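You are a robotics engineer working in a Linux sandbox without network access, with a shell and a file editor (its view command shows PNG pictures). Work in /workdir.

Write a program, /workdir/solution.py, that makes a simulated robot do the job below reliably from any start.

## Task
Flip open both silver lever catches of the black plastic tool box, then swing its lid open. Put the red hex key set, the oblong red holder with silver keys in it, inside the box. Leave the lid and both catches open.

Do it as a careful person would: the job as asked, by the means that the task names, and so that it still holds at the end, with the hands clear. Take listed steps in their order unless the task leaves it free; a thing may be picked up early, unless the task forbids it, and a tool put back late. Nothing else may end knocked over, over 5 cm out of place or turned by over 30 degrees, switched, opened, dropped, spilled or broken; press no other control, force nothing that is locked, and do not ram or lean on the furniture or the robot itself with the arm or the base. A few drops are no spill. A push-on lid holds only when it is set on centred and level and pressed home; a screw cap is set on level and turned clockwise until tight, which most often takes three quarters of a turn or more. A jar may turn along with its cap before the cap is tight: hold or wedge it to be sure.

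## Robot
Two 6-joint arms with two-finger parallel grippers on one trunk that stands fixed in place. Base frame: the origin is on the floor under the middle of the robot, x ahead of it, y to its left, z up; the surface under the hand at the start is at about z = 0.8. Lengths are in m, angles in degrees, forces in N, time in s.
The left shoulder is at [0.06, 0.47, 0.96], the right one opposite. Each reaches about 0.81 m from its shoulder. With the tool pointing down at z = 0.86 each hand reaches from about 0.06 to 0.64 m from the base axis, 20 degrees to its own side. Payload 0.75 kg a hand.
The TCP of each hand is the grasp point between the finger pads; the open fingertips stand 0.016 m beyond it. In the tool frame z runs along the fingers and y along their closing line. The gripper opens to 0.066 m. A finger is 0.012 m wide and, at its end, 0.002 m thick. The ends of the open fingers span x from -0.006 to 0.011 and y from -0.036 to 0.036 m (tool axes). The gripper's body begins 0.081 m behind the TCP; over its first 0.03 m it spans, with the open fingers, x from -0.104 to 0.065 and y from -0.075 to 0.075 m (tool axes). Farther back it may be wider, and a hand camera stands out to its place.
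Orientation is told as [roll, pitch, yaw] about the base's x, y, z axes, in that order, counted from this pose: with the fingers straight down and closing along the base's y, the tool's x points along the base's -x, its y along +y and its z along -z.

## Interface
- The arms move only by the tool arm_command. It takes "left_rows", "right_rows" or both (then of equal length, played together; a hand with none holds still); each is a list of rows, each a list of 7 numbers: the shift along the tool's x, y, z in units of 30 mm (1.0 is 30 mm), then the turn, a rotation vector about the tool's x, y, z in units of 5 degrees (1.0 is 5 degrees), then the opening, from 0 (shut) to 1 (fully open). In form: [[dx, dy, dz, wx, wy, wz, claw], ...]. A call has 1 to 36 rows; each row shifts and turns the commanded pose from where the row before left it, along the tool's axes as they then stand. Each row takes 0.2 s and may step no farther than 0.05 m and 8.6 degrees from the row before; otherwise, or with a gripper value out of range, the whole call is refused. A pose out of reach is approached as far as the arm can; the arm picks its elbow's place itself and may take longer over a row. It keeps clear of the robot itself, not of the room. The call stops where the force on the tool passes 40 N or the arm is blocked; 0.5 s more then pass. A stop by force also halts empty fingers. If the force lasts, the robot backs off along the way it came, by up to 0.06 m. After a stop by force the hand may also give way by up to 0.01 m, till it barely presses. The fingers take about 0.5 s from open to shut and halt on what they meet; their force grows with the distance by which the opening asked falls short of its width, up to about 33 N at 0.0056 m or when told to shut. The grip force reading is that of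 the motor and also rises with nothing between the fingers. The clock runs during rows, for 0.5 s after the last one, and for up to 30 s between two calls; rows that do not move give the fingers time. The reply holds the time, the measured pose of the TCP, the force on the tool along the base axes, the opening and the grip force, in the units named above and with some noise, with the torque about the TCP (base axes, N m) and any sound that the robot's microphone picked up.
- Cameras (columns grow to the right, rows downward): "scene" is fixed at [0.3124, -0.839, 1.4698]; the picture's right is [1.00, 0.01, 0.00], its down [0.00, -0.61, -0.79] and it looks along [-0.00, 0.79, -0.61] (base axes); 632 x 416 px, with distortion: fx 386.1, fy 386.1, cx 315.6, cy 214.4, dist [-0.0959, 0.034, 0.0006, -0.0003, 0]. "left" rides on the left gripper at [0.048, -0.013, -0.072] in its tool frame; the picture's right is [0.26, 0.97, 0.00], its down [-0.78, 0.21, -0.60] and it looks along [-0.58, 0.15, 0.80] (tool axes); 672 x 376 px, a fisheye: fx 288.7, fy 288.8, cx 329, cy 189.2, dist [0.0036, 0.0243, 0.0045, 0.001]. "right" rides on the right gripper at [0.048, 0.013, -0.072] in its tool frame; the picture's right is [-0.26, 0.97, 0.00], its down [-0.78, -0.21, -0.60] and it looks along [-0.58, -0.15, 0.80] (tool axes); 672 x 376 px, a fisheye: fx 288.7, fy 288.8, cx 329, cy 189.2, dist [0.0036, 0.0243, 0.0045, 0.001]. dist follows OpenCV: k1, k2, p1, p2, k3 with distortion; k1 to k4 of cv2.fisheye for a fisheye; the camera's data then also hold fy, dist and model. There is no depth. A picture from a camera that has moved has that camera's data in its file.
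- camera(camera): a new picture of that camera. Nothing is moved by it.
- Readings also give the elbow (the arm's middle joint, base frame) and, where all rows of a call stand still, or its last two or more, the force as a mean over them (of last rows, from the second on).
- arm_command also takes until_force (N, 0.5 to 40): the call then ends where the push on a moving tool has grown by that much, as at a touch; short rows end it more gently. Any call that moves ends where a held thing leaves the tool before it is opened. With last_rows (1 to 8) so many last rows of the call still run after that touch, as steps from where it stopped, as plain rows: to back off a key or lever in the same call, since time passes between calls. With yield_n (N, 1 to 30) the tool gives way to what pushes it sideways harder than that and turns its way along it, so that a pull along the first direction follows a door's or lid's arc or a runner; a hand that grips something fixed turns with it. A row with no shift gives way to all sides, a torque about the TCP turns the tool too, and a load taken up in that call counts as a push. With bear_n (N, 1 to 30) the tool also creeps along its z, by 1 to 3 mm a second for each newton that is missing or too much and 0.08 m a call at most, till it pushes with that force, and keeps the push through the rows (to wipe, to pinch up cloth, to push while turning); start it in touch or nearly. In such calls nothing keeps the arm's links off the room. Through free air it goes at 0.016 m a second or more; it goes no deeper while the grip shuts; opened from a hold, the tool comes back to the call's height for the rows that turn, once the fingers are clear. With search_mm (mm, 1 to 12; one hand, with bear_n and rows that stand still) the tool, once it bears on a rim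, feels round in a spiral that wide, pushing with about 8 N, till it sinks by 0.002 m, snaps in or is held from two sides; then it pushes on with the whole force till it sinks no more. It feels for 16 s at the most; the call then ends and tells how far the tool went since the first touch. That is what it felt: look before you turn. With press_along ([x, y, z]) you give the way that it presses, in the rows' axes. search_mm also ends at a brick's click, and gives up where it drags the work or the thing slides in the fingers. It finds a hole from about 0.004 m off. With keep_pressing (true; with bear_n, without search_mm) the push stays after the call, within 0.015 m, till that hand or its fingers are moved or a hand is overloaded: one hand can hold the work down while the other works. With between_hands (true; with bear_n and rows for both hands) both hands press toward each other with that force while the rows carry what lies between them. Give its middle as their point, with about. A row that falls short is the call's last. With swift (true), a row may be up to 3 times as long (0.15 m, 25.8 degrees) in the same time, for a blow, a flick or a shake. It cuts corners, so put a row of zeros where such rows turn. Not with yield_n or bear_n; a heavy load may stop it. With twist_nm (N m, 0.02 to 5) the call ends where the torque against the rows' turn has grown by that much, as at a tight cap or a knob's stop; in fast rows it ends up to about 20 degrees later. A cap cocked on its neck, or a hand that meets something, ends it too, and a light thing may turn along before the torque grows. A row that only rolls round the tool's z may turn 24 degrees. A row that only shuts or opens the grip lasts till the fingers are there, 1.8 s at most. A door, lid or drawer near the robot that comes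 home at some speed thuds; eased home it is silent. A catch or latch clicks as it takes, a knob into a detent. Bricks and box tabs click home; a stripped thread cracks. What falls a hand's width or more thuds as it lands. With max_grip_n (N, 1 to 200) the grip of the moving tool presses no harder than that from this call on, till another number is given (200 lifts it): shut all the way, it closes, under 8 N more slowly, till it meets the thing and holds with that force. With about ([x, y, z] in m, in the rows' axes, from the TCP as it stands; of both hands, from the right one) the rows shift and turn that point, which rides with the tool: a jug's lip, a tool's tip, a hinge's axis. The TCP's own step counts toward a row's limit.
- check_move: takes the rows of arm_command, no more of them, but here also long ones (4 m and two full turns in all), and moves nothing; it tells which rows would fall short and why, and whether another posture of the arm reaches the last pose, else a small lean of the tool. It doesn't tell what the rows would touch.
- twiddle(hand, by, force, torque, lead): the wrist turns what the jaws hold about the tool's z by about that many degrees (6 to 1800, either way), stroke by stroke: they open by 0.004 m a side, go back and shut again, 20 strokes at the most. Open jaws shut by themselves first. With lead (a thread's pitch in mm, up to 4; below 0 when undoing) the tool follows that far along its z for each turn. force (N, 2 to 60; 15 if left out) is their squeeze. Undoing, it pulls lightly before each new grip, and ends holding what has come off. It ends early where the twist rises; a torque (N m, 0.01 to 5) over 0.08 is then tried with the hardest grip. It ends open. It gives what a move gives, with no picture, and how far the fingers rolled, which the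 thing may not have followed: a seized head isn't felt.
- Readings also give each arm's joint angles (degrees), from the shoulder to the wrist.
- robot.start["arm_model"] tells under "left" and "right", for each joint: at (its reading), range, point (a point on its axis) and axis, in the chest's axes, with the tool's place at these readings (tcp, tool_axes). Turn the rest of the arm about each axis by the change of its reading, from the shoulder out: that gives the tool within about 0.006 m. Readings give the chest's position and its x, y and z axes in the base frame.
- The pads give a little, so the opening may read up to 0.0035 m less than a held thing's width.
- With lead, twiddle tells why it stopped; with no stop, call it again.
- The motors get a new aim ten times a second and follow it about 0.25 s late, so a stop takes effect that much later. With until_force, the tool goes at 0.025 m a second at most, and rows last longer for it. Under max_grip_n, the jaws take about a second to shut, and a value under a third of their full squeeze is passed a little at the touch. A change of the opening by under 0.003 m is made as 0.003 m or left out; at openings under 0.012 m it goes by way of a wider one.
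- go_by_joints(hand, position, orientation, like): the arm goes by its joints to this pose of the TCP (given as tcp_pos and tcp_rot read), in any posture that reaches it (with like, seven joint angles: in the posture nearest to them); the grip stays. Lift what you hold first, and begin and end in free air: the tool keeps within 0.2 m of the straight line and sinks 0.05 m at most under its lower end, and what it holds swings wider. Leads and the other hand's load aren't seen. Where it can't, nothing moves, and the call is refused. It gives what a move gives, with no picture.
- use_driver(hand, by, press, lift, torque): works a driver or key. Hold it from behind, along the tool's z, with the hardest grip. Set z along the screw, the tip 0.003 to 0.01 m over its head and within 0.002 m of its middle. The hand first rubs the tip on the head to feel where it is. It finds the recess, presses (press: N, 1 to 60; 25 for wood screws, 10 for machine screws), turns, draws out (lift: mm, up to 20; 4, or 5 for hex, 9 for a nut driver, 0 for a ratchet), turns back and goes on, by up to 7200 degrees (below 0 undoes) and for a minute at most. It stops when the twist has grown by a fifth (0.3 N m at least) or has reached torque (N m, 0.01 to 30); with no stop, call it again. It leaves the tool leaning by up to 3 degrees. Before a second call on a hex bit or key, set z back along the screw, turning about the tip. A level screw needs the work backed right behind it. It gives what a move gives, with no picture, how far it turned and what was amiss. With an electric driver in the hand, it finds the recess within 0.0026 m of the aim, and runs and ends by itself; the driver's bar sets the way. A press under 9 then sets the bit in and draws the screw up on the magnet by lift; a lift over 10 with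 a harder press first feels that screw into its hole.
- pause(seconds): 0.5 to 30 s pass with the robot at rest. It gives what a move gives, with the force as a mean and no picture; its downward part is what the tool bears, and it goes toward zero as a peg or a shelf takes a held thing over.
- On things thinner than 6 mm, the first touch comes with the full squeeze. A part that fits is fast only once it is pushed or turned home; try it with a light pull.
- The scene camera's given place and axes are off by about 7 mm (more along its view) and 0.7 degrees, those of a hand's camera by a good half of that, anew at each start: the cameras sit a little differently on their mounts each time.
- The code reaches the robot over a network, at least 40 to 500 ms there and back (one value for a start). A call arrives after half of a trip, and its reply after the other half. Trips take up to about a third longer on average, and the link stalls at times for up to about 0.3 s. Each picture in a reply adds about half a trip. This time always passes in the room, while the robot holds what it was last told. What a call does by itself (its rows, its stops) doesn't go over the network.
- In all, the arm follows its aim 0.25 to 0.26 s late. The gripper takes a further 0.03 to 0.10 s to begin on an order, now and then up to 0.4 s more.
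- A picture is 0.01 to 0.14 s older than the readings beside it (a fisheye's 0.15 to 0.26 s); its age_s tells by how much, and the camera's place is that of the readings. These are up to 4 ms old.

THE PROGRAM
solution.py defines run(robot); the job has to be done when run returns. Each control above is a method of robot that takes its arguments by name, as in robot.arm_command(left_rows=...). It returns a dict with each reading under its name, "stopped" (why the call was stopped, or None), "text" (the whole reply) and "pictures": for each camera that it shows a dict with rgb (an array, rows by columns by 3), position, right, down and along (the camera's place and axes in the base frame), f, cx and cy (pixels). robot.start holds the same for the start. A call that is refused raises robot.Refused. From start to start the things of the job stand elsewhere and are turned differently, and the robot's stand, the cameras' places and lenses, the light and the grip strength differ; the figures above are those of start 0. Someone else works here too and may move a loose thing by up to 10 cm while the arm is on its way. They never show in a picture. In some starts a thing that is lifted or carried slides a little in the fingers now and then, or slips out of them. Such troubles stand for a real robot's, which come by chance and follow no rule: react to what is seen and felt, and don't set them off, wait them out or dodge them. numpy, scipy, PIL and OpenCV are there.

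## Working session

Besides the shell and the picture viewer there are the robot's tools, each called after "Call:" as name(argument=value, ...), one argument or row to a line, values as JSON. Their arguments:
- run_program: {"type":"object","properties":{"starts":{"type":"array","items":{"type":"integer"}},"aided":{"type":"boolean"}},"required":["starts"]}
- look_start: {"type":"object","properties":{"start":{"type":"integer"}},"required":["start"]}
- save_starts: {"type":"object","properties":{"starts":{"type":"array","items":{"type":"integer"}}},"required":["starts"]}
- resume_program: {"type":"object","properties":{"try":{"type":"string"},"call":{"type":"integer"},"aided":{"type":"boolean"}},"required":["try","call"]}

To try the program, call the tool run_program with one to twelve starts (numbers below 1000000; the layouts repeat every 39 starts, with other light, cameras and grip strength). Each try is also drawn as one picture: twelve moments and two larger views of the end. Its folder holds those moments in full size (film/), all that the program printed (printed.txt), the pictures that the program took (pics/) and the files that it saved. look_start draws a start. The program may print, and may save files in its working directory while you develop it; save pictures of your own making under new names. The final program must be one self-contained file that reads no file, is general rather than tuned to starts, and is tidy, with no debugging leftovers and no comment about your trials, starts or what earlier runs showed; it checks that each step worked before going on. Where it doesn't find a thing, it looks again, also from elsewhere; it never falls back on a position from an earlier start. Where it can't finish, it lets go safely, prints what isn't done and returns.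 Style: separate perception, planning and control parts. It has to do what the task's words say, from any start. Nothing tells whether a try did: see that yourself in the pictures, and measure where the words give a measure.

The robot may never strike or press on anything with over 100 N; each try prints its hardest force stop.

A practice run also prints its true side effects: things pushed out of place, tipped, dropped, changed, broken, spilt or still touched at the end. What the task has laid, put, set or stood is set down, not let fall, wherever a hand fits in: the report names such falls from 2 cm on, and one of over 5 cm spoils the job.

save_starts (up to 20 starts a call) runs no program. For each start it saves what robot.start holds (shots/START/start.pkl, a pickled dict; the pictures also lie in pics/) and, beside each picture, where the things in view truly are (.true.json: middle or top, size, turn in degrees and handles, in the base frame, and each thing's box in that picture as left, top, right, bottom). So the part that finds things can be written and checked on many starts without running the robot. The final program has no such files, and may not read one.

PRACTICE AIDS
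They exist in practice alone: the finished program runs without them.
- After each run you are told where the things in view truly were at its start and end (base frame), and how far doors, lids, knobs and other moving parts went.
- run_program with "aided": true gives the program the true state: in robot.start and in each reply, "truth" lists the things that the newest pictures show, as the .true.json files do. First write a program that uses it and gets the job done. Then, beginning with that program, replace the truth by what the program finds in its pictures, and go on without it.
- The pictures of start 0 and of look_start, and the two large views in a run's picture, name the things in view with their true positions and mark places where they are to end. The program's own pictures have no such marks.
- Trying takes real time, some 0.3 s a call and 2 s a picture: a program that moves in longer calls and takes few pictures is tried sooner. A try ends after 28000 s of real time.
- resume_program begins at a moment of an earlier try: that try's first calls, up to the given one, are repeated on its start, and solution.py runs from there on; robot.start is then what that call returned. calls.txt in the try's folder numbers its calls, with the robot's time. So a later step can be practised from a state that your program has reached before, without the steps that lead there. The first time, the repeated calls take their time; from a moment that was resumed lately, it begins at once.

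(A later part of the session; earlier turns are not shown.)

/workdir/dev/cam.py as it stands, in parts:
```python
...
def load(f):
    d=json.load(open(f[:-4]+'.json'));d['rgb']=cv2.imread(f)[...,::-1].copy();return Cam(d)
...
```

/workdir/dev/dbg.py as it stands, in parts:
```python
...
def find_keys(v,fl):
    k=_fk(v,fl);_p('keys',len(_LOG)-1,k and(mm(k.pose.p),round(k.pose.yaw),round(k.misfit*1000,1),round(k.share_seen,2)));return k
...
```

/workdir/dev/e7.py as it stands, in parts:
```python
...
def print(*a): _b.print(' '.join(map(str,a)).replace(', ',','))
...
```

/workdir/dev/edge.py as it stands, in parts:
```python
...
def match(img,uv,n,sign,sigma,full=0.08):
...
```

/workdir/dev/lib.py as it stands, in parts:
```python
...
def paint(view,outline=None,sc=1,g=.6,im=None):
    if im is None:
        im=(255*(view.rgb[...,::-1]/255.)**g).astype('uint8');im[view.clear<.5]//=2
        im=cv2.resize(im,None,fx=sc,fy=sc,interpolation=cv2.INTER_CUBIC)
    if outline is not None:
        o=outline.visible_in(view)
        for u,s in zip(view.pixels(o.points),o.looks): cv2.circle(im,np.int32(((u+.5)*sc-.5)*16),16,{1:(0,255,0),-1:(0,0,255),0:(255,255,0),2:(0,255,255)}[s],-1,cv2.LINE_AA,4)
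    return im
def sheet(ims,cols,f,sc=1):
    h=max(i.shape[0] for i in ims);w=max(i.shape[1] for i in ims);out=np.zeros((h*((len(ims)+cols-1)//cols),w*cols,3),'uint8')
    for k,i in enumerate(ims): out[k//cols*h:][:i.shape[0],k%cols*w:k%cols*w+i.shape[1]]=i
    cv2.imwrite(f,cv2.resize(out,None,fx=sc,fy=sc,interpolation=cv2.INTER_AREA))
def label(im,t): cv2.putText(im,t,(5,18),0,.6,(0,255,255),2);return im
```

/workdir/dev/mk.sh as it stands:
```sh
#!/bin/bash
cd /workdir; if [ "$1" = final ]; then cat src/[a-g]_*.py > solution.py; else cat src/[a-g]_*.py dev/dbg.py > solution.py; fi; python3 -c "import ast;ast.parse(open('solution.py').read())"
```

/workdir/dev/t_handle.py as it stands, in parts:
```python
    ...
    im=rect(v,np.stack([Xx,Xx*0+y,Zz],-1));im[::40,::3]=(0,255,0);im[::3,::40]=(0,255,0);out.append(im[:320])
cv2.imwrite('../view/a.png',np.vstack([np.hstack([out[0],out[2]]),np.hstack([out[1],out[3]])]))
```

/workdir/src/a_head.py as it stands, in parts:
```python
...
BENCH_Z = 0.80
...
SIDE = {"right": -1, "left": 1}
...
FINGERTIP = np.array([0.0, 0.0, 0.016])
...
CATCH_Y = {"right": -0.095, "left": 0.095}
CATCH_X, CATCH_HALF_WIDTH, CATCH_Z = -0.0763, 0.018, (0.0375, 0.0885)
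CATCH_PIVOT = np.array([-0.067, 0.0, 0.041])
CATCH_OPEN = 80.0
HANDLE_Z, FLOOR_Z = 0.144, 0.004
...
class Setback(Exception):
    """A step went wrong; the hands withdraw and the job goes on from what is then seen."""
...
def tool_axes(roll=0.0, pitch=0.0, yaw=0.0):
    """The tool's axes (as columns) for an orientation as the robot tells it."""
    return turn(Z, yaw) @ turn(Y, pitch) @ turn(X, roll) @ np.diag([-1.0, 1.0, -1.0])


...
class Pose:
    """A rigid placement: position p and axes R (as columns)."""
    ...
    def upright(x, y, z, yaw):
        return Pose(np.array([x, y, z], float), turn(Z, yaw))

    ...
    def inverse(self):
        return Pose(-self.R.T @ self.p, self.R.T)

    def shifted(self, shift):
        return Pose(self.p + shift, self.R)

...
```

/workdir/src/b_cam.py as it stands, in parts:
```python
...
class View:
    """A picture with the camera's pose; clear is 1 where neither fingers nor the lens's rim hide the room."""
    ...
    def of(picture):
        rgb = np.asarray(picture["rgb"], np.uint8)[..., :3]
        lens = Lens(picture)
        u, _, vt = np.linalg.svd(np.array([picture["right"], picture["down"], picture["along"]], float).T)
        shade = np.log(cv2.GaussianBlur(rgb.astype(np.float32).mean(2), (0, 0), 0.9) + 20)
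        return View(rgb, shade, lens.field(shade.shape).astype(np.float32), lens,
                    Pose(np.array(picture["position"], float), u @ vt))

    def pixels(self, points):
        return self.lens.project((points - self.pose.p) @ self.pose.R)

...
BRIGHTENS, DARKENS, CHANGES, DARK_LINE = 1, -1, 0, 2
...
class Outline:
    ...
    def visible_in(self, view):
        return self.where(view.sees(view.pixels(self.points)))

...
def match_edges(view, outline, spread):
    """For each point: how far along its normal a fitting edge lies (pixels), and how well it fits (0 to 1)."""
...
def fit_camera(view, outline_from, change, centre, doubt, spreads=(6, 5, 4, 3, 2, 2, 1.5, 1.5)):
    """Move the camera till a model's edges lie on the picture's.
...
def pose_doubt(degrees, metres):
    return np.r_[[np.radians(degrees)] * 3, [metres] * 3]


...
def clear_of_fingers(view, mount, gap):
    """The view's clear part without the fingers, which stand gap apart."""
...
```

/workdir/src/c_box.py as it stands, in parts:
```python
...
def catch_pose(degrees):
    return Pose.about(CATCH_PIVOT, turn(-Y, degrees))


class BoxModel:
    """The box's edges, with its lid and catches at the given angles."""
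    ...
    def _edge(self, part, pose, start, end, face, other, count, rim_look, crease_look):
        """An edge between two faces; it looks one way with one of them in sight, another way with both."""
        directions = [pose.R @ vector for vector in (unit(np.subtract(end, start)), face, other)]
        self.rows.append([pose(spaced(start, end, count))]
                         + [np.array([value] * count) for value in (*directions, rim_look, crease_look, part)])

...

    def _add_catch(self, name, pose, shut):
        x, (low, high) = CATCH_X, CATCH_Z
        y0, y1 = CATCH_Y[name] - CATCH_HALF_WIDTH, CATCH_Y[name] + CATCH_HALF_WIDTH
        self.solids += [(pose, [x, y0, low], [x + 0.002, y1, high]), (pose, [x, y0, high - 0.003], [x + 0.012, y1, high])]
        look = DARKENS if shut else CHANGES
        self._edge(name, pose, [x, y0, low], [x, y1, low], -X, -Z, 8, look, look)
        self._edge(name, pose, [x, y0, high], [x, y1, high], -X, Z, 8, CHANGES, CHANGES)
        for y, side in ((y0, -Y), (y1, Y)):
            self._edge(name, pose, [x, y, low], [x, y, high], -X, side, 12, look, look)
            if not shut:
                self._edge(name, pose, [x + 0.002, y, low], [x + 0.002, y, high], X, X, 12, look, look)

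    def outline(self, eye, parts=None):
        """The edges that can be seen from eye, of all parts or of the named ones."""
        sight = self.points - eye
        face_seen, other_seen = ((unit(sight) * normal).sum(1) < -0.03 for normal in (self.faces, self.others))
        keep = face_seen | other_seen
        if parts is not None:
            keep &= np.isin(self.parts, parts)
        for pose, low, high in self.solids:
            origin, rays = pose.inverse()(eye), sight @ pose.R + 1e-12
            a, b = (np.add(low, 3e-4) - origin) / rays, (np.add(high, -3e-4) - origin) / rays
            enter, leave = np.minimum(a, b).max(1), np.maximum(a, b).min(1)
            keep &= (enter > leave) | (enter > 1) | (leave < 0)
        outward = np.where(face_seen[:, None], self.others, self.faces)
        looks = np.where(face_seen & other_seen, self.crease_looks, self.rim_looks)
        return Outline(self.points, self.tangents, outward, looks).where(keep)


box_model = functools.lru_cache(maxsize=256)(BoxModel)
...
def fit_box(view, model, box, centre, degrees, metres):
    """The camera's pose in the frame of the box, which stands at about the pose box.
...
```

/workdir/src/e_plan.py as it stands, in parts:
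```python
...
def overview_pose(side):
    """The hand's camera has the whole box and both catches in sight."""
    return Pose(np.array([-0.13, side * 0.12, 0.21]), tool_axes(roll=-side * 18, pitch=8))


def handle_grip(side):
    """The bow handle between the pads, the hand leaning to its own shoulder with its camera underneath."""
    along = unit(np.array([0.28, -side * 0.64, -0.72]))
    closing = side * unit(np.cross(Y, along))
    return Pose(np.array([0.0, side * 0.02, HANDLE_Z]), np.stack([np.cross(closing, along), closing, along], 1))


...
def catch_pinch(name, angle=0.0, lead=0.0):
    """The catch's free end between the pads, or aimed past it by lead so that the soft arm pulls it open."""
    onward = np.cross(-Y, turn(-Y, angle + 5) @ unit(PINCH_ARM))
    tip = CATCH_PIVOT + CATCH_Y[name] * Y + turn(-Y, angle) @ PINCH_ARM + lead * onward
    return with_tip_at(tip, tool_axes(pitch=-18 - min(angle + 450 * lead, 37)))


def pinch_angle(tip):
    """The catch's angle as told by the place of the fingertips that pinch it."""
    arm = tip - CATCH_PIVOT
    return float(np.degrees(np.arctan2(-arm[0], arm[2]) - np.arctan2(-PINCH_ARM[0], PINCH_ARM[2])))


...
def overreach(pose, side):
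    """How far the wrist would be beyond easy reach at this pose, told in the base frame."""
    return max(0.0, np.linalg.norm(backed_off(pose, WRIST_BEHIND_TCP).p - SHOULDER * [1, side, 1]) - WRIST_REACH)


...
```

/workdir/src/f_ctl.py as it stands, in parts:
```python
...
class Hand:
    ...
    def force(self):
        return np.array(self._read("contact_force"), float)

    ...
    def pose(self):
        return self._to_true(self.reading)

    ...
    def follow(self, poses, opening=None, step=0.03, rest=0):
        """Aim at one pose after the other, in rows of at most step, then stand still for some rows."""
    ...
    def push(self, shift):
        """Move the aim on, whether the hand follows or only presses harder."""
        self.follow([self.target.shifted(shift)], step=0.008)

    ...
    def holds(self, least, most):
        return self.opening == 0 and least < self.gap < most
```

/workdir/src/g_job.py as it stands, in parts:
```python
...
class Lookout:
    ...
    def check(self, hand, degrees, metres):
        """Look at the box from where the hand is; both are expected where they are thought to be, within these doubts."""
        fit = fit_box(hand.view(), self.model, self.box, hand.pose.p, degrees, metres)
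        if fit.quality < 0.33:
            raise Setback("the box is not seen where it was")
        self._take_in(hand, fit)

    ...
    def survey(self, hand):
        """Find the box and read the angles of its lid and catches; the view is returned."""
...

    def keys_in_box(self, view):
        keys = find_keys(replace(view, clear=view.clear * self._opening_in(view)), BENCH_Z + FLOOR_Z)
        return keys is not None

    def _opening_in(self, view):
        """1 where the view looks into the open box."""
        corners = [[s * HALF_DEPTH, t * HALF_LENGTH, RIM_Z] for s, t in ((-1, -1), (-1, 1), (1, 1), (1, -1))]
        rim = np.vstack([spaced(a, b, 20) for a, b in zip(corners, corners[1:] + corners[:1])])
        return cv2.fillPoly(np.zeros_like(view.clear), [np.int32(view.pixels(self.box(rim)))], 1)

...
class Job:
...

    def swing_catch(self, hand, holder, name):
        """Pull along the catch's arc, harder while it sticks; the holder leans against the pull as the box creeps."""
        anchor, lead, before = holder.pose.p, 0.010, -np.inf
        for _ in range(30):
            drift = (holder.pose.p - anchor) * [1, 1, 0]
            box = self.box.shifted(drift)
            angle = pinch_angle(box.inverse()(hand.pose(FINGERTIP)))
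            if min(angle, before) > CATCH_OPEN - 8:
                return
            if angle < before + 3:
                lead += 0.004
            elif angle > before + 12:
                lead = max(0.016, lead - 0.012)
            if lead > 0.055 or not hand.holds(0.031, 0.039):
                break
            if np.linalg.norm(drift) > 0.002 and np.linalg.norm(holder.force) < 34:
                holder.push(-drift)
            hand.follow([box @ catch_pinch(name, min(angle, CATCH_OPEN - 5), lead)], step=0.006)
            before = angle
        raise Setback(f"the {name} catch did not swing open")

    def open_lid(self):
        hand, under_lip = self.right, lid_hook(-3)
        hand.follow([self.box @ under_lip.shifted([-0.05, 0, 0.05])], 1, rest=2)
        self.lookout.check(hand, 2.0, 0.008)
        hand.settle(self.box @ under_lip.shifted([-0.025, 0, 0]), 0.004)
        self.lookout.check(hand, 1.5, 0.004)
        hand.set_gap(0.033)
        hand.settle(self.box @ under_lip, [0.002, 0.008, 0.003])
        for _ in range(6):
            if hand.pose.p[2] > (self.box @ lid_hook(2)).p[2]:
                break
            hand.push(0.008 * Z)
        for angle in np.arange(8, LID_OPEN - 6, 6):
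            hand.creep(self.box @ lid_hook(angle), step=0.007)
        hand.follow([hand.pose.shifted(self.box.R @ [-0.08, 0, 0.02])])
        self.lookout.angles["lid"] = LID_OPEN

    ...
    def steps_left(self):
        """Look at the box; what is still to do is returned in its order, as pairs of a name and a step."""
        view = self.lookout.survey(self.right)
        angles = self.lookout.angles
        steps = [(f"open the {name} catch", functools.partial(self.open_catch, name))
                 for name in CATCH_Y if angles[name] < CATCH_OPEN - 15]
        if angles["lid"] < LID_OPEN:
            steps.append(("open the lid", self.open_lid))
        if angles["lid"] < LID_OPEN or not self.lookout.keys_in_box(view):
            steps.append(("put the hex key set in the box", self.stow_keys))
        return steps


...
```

View /workdir/runs/013_start0/film.png

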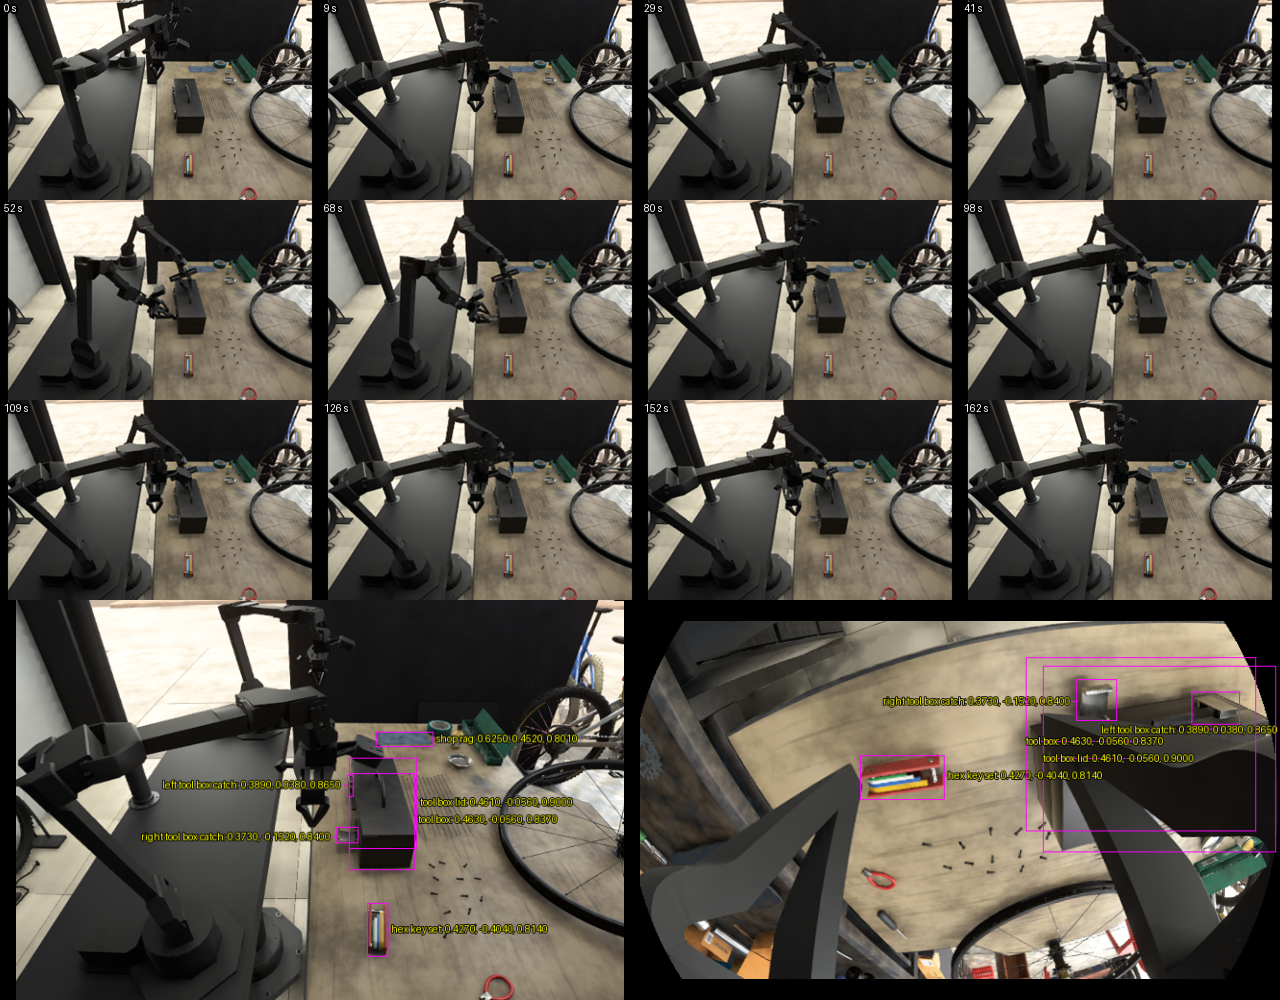

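```bash
cd /workdir/dev && cat >> lib.py <<'E'
def looks(run):
    f=glob.glob(f'/workdir/runs/{run:03d}_*/looks.pkl')[0];L=pickle.load(open(f,'rb'))
    for k,e in enumerate(L):
        e['id']=f'{run}.{k}';e['pic']['rgb']=cv2.imdecode(e['pic']['rgb'],1)
        for n in('pose','read','mount','given','box'): e[n]=e[n] and Pose(*e[n])
        v=View.of(e['pic']);e['view']=replace(v,pose=e['pose']@e['mount'],clear=clear_of_fingers(v,e['mount'],e['gap']))
        T=e['truth']
        if 'tool box' in T:
            b=T['tool box'];e['tbox']=Pose.upright(*b['centre'][:2],.8,b['yaw']+90)
            e['tang']={n:T[k]['now'] if k in T else 0 for n,k in(('lid','tool box lid'),('right','right tool box catch'),('left','left tool box catch'))}
    return L
E
cat > v1.py <<'E'
from lib import *
import sys
L=looks(int(sys.argv[1]));ims=[]
for k in map(int,sys.argv[2:]):
    e=L[k];m=box_model(**{n:round(a) for n,a in e['tang'].items()})
    f=fit_box(e['view'],m,e['tbox'],e['pose'].p,2,.008);v=replace(e['view'],pose=f.pose)
    ims.append(label(paint(v,m.outline(f.pose.p),sc=1.5),f"{e['id']} {e['step']} {f.quality:.2f} {f.support:.0f}"))
sheet(ims,2,'../view/a.png')
E
rm -f ../view/a.png; python3 v1.py 13 2 3 4 7 9 12
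```

```text
(no output)
```

View /workdir/view/a.png

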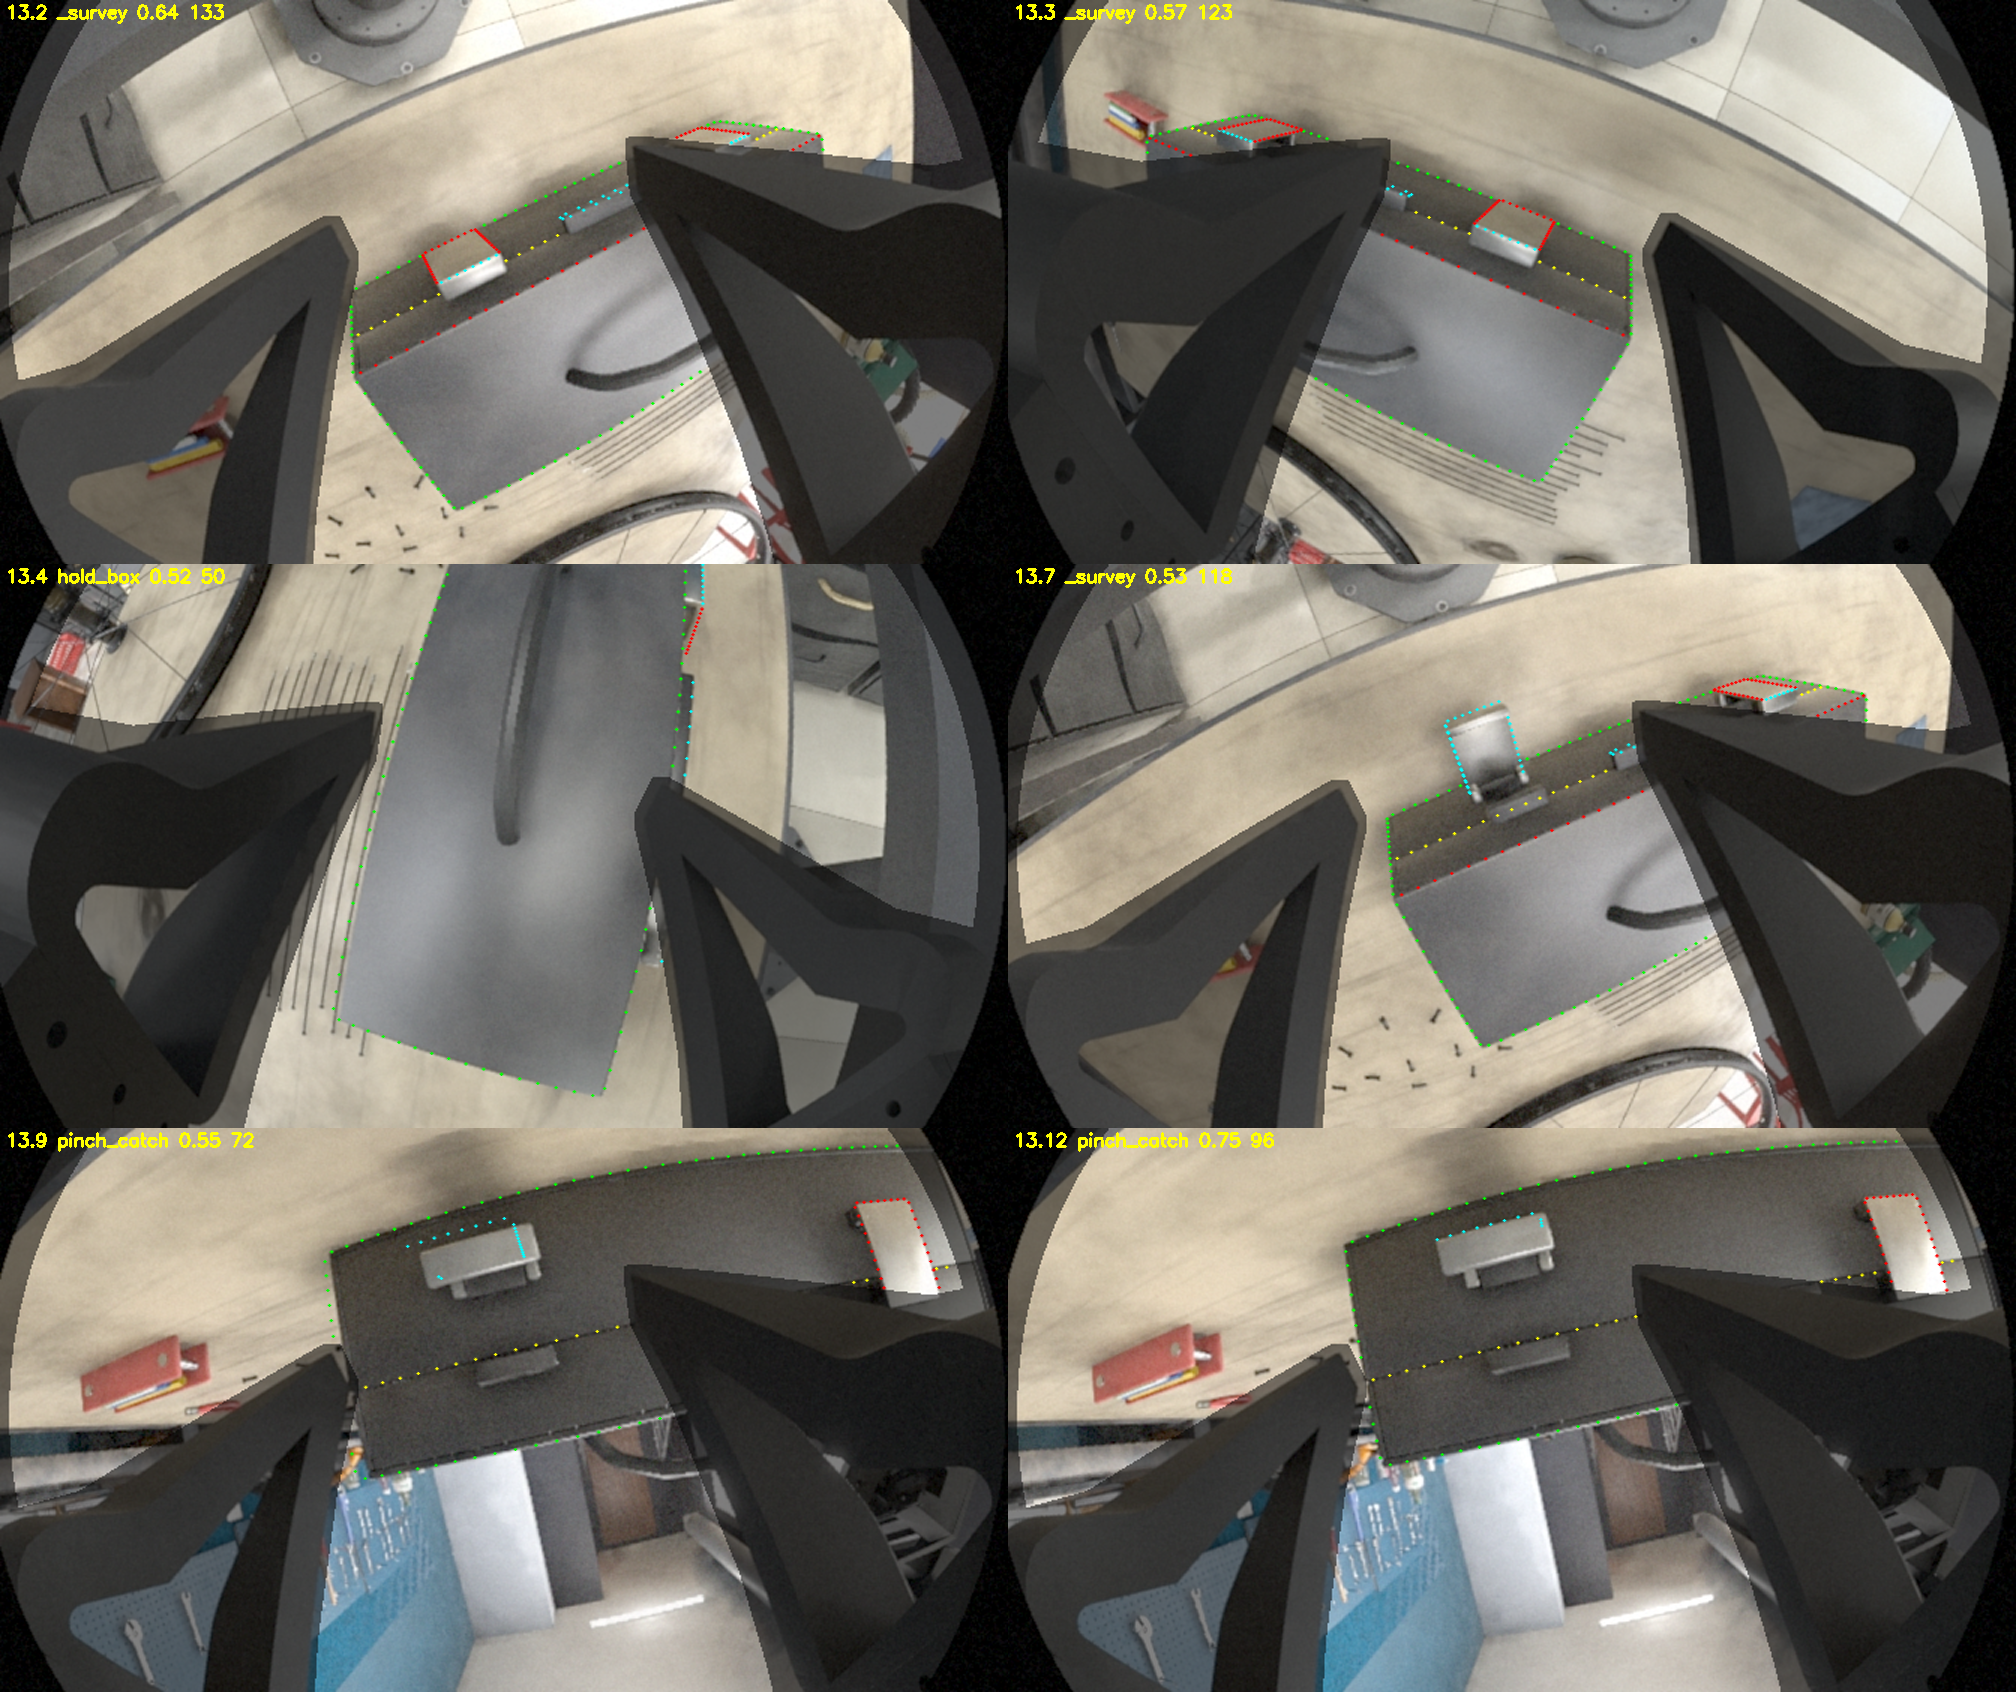

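```bash
cd /workdir/dev && cat > o2.py <<'E'
from lib import *
L=looks(13)
for hand,e in(('right',L[2]),('left',L[3])):
  side=SIDE[hand];res=[]
  for x,y,z,pitch,yaw in itertools.product((-.11,-.14,-.17),(0,.04,.08,.12),(.14,.17,.20),(0,-10,-20,-30),(-15,0,15,30)):
    P=Pose(np.array([x,side*y,z]),tool_axes(0,pitch,-side*yaw))
    if overreach(Pose.upright(.5,-.1,.8,0)@P,side)>0.005: continue
    v=replace(e['view'],pose=P@e['mount'])
    v=replace(v,clear=cv2.erode(v.clear,np.ones((25,25)),borderValue=0))
    o=box_model().outline(v.pose.p);n=len(o.visible_in(v).points)
    vis=[];sens=[]
    for name in CATCH_Y:
        for a in(0,80):
            o=box_model(**{name:a}).outline(v.pose.p,[name]);vis.append(len(o.visible_in(v).points)/max(1,len(o.points)))
        t=[v.pixels(catch_pose(a)([CATCH_X,CATCH_Y[name],CATCH_Z[1]])) for a in(60,80)];sens.append(abs(t[0]-t[1])[1])
    res.append((n*min(vis)+3*min(sens),n,np.round(vis,2).tolist(),np.round(sens).tolist(),(x,y,z,pitch,yaw)))
  for r in sorted(res,key=lambda r:-r[0])[:8]: print(hand,r[1:])
E
python3 o2.py
```

```text
right (247, [1.0, 1.0, 1.0, 1.0], [16.0, 14.0], (-0.17, 0, 0.2, -30, 30))
right (238, [1.0, 1.0, 1.0, 0.95], [13.0, 13.0], (-0.17, 0, 0.2, -20, 30))
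right (229, [1.0, 1.0, 0.88, 0.95], [19.0, 17.0], (-0.17, 0, 0.17, -30, 30))
right (208, [1.0, 1.0, 1.0, 1.0], [13.0, 11.0], (-0.17, 0.12, 0.2, -20, 0))
right (221, [1.0, 1.0, 0.98, 0.93], [13.0, 9.0], (-0.17, 0.04, 0.2, -10, -15))
right (204, [1.0, 1.0, 1.0, 1.0], [11.0, 9.0], (-0.14, 0.08, 0.2, -10, 0))
right (202, [1.0, 1.0, 1.0, 1.0], [10.0, 9.0], (-0.14, 0.12, 0.2, -10, 0))
right (221, [1.0, 1.0, 1.0, 0.78], [16.0, 16.0], (-0.17, 0, 0.17, -20, 30))
left (207, [1.0, 1.0, 1.0, 1.0], [11.0, 13.0], (-0.17, 0.12, 0.2, -20, 0))
left (201, [0.92, 1.0, 1.0, 1.0], [11.0, 13.0], (-0.17, 0.08, 0.2, -20, 0))
left (200, [1.0, 1.0, 0.95, 1.0], [9.0, 10.0], (-0.14, 0.12, 0.2, -10, 0))
left (203, [1.0, 0.76, 1.0, 1.0], [15.0, 17.0], (-0.17, 0.08, 0.17, -30, 0))
left (216, [0.68, 0.88, 1.0, 1.0], [16.0, 18.0], (-0.17, 0, 0.17, -30, 30))
left (203, [1.0, 0.73, 0.92, 1.0], [15.0, 17.0], (-0.17, 0.12, 0.17, -30, 0))
left (196, [1.0, 0.74, 1.0, 1.0], [13.0, 15.0], (-0.14, 0.08, 0.17, -20, 0))
left (188, [0.65, 0.68, 0.88, 1.0], [19.0, 22.0], (-0.17, 0, 0.14, -30, 30))
```

```bash
cd /workdir/dev && cat > v2.py <<'E'
from lib import *
import sys
# zoom on the catches: run look catch
ims=[]
for a in sys.argv[1:]:
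    r,k,name=a.split(',');e=looks(int(r))[int(k)];m=box_model(**{n:round(a) for n,a in e['tang'].items()})
    f=fit_box(e['view'],m,e['tbox'],e['pose'].p,2,.008);v=replace(e['view'],pose=f.pose)
    c=v.pixels(catch_pose(e['tang'][name])([CATCH_X,CATCH_Y[name],.065])).astype(int);sc=5
    for o in(None,m.outline(f.pose.p)):
        im=paint(v,o,sc=sc);im=cv2.copyMakeBorder(im,400,400,400,400,0);ims.append(im[c[1]*sc+400-240:c[1]*sc+400+240,c[0]*sc+400-240:c[0]*sc+400+240])
sheet(ims,4,'../view/a.png')
E
python3 - <<'E'
s=open('/workdir/src/c_box.py').read()
old=s[s.index("    def _add_catch("):s.index("    def outline(")]
new='''    def _add_catch(self, name, pose, shut):
        """A plate with a hook at its free end."""
        x, (low, high) = CATCH_X, CATCH_Z
        y0, y1 = CATCH_Y[name] - CATCH_HALF_WIDTH, CATCH_Y[name] + CATCH_HALF_WIDTH
        hook = x + CATCH_HOOK
        self.solids += [(pose, [x, y0, low], [x + 0.002, y1, high]), (pose, [x, y0, high - 0.003], [hook, y1, high])]
        look = DARKENS if shut else CHANGES
        self._edge(name, pose, [x, y0, low], [x, y1, low], -X, -Z, 8, look, look)
        self._edge(name, pose, [x, y0, high], [x, y1, high], -X, Z, 10, CHANGES, CHANGES)
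        self._edge(name, pose, [hook, y0, high], [hook, y1, high], Z, Z, 10, look, look)
        for y, side in ((y0, -Y), (y1, Y)):
            self._edge(name, pose, [x, y, low], [x, y, high], -X, side, 12, look, look)
            self._edge(name, pose, [x, y, high], [hook, y, high], Z, Z, 3, look, look)
            if not shut:
                self._edge(name, pose, [x + 0.002, y, low], [x + 0.002, y, high], X, X, 12, look, look)

'''
s=s.replace(old,new);open('/workdir/src/c_box.py','w').write(s)
s=open('/workdir/src/a_head.py').read()
s=s.replace("CATCH_X, CATCH_HALF_WIDTH, CATCH_Z = -0.0763, 0.018, (0.0375, 0.0885)","CATCH_X, CATCH_HALF_WIDTH, CATCH_Z, CATCH_HOOK = -0.0763, 0.018, (0.0375, 0.0885), 0.012")
open('/workdir/src/a_head.py','w').write(s)
E
rm -f ../view/a.png; python3 v2.py 13,2,right 13,5,right 13,7,right 13,12,right 13,10,right 13,6,right
```

```text
(no output)
```

View /workdir/view/a.png

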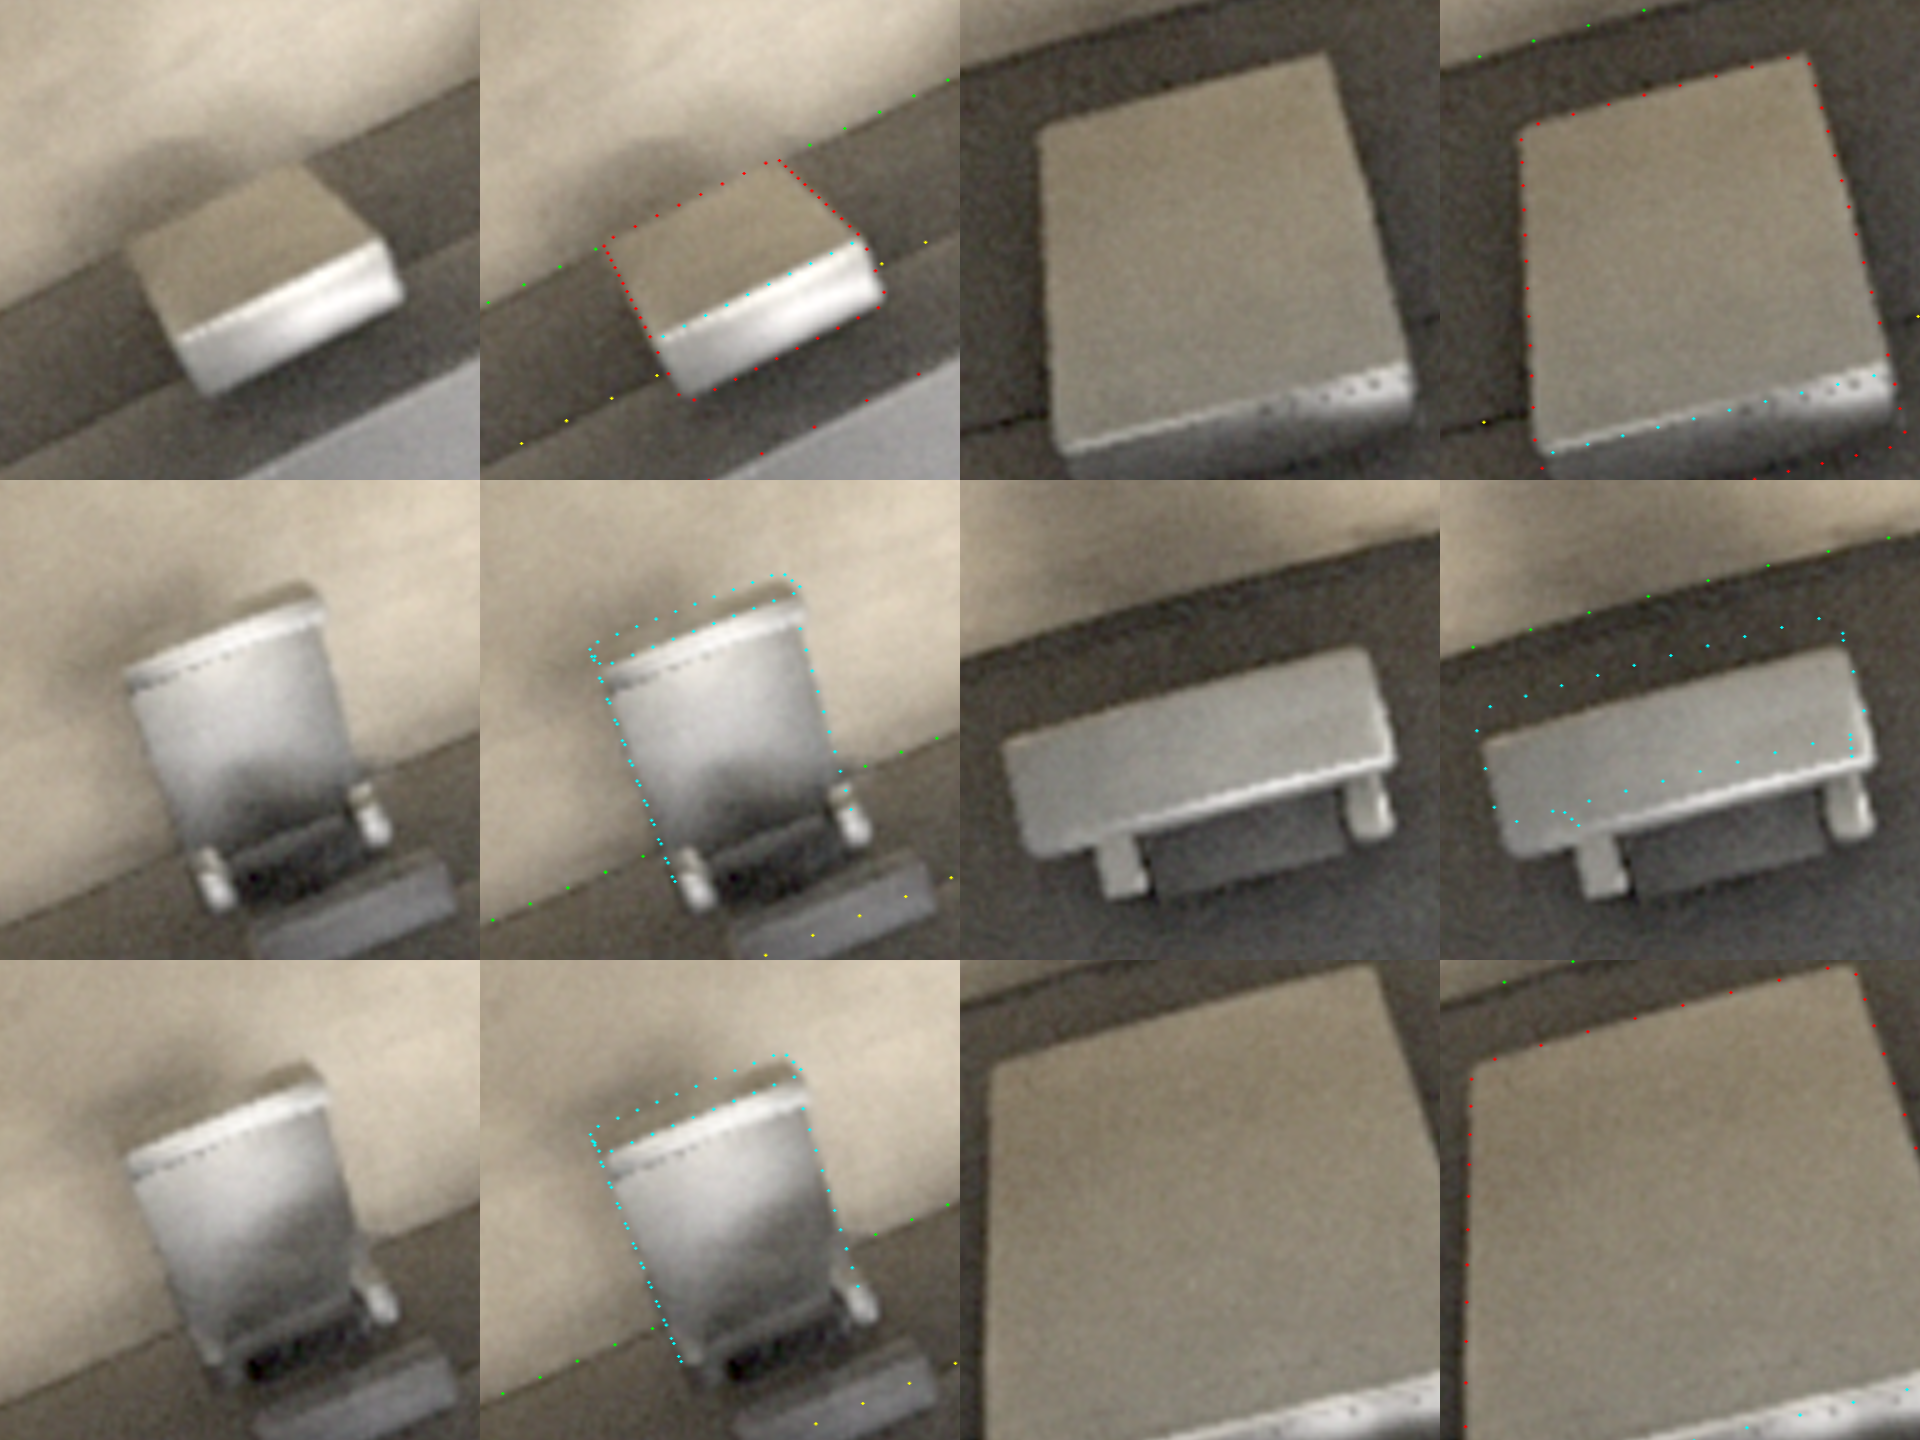

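```bash
cd /workdir/dev && cat > p1.py <<'E'
from lib import *
import lib
L=looks(13);V=[]
for k in(7,9,10,12,14):
    e=L[k];m=box_model(right=80)
    f=fit_box(e['view'],m,e['tbox'],e['pose'].p,2,.008)
    f=fit_camera(replace(e['view'],pose=f.pose),lambda eye:m.outline(eye,['body','lid','lip','left']),np.zeros(6),f.pose.p,pose_doubt(2,.008),(2,1.5,1.5))
    V.append(replace(e['view'],pose=f.pose));print(k,f.quality)
for pz in np.arange(.040,.0461,.001):
    row=[]
    for px in np.arange(-.072,-.0649,.001):
        lib.CATCH_PIVOT[:]=[px,0,pz];m=BoxModel(right=80)
        row.append(sum(match_edges(v,m.outline(v.pose.p,['right']).visible_in(v),1.2)[1].sum() for v in V))
    print(round(pz,3),np.round(row))
E
python3 p1.py
```

```text
7 0.5589725225222579
9 0.5941811617078804
10 0.616771072590423
12 0.7919487932430238
14 0.5510620357733116
0.04 [57. 58. 52. 50. 48. 52. 61. 69.]
0.041 [45. 50. 60. 65. 70. 78. 76. 66.]
0.042 [52. 54. 62. 76. 87. 82. 71. 62.]
0.043 [72. 78. 80. 74. 66. 65. 68. 74.]
0.044 [84. 88. 80. 72. 70. 71. 78. 89.]
0.045 [69. 68. 73. 85. 94. 97. 90. 73.]
0.046 [67. 74. 85. 90. 92. 84. 71. 65.]
```

```bash
cd /workdir/dev && cat > p2.py <<'E'
from lib import *
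import lib
L=looks(13);V=[]
for k in(2,3,5,6,7,9,10,12,14):
    e=L[k];a={n:round(a) for n,a in e['tang'].items()};m=box_model(**a)
    f=fit_box(e['view'],m,e['tbox'],e['pose'].p,2,.008)
    V.append((replace(e['view'],pose=f.pose),a))
def score(cx,lo,hi,hook,pz=.041,px=-.067):
    lib.CATCH_X=cx;lib.CATCH_Z=(lo,hi);lib.CATCH_HOOK=hook;lib.CATCH_PIVOT[:]=[px,0,pz];ms={}
    s=[]
    for v,a in V:
        k=tuple(a.values());ms.setdefault(k,None);ms[k]=ms[k] or BoxModel(**a)
        s.append(fit_camera(v,ms[k].outline,np.zeros(6),v.pose.p,pose_doubt(2,.008),(2,1.5,1.2,1.2)).support)
    return np.array(s)
for cx,lo,hi,hook,pz,px in[(-.0763,.0375,.0885,.012,.041,-.067),(-.0753,.038,.0885,.012,.041,-.067),(-.0743,.039,.0885,.011,.041,-.067),(-.0743,.039,.0875,.011,.041,-.067),(-.0763,.0375,.0885,.012,.042,-.068),(-.0763,.0375,.0885,.012,.043,-.068),(-.0753,.038,.0885,.012,.042,-.068),(-.0753,.038,.088,.012,.042,-.0675),(-.0763,.0375,.0885,.012,.045,-.067)]:
    s=score(cx,lo,hi,hook,pz,px);print(cx,lo,hi,hook,pz,px,s.round(),s.sum().round())
E
python3 p2.py
```

```text
-0.0763 0.0375 0.0885 0.012 0.041 -0.067 [143. 129. 132.  99. 126.  63. 117. 104. 139.] 1050.0
-0.0753 0.038 0.0885 0.012 0.041 -0.067 [134. 121. 120.  86. 129.  63. 116. 103. 142.] 1015.0
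-0.0743 0.039 0.0885 0.011 0.041 -0.067 [128. 118. 105.  80. 130.  59. 114. 100. 143.] 976.0
-0.0743 0.039 0.0875 0.011 0.041 -0.067 [131. 119. 110.  81. 131.  57. 113. 106. 143.] 990.0
-0.0763 0.0375 0.0885 0.012 0.042 -0.068 [143. 129. 132.  99. 127.  62. 117. 109. 140.] 1057.0
-0.0763 0.0375 0.0885 0.012 0.043 -0.068 [143. 129. 132.  99. 127.  61. 114. 109. 137.] 1049.0
-0.0753 0.038 0.0885 0.012 0.042 -0.068 [134. 121. 120.  86. 130.  63. 115. 110. 141.] 1021.0
-0.0753 0.038 0.088 0.012 0.042 -0.0675 [136. 123. 121.  89. 128.  63. 114. 111. 140.] 1025.0
-0.0763 0.0375 0.0885 0.012 0.045 -0.067 [143. 129. 132.  99. 132.  67. 120.  97. 142.] 1059.0
```

```bash
cd /workdir && python3 - <<'E'
def sub(f,a,b):
    s=open(f).read();assert a in s,(f,a);open(f,'w').write(s.replace(a,b))
sub('src/a_head.py',"CATCH_PIVOT = np.array([-0.067, 0.0, 0.041])","CATCH_PIVOT = np.array([-0.068, 0.0, 0.042])")
sub('src/e_plan.py',"return Pose(np.array([-0.13, side * 0.12, 0.21]), tool_axes(roll=-side * 18, pitch=8))","return Pose(np.array([-0.16, side * 0.10, 0.20]), tool_axes(pitch=-18))")
sub('src/e_plan.py','''def handle_grip(side):''','''def inside_view_pose():
    """The right hand's camera has the floor of the open box in sight."""
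    return Pose(np.array([-0.02, -0.17, 0.21]), tool_axes(pitch=10, yaw=90))


def handle_grip(side):''')
s=open('src/g_job.py').read()
old=s[s.index("    def swing_catch("):s.index("    def open_lid(")]
new='''    def swing_catch(self, hand, holder, name):
        """Pull along the catch's arc, harder while it sticks, till it is felt to lie on its stop."""
        anchor, lead, before = holder.pose.p, 0.010, -np.inf
        for _ in range(30):
            drift = (holder.pose.p - anchor) * [1, 1, 0]
            box = self.box.shifted(drift)
            tip = box.inverse()(hand.pose(FINGERTIP))
            angle = pinch_angle(tip)
            if angle > CATCH_OPEN + 3 or (angle > CATCH_OPEN - 20 and hand.force[2] > 15):
                return
            if angle < before + 3:
                lead += 0.004
            elif angle > before + 12:
                lead = max(0.016, lead - 0.012)
            if lead > 0.055 or not hand.holds(0.031, 0.039):
                break
            if drift @ box.R[:, 0] < -0.004 and holder.force @ box.R[:, 0] > -22:
                holder.push(0.004 * box.R[:, 0])
            aside = (tip[1] - CATCH_Y[name]) * Y
            hand.follow([box @ catch_pinch(name, min(angle, CATCH_OPEN - 5), lead).shifted(aside)], step=0.006)
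            before = angle
        raise Setback(f"the {name} catch did not swing open")

'''
s=s.replace(old,new)
old=s[s.index("    def keys_in_box("):s.index("    def _opening_in(")]
new='''    def keys_in_box(self, hand):
        hand.follow([self.box @ inside_view_pose()], 1, rest=2)
        self.check(hand, 2.0, 0.008)
        view = hand.view()
        keys = find_keys(replace(view, clear=view.clear * self._opening_in(view)), BENCH_Z + FLOOR_Z)
        return keys is not None

'''
s=s.replace(old,new)
s=s.replace("not self.lookout.keys_in_box(view)","not self.lookout.keys_in_box(self.right)").replace("view = self.lookout.survey(self.right)","self.lookout.survey(self.right)")
open('src/g_job.py','w').write(s)
E
dev/mk.sh; cat > dev/log.sh <<'E'
#!/bin/bash
# log.sh RUN [from] [to]: the printed log without unchanged truth
python3 - "$@" <<'P'
import sys,glob,re
f=glob.glob(f'/workdir/runs/{int(sys.argv[1]):03d}_*/printed.txt')[0]
lo=float(sys.argv[2]) if len(sys.argv)>2 else 0;hi=float(sys.argv[3]) if len(sys.argv)>3 else 1e9
last={};t=0
for l in open(f):
    l=l.rstrip()
    if not l: continue
    m=re.match(r' \[([\d.]+)',l)
    if m:
        t=float(m[1]);out=[]
        for w in l.split(' '):
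            k=w.split('=')[0]
            if k in('R','L','lid','box','hex','g'):
                kk=k+(l.split(' ')[2][0] if k=='g' else '');w=w.replace('=-0','=0') if k in('R','L','lid') else w
                if last.get(kk)==w: continue
                last[kk]=w
            out.append(w)
        l=' '.join(out)
    if lo<=t<=hi: print(l[:230])
P
E
chmod +x dev/log.sh
```

```text
(no output)
```

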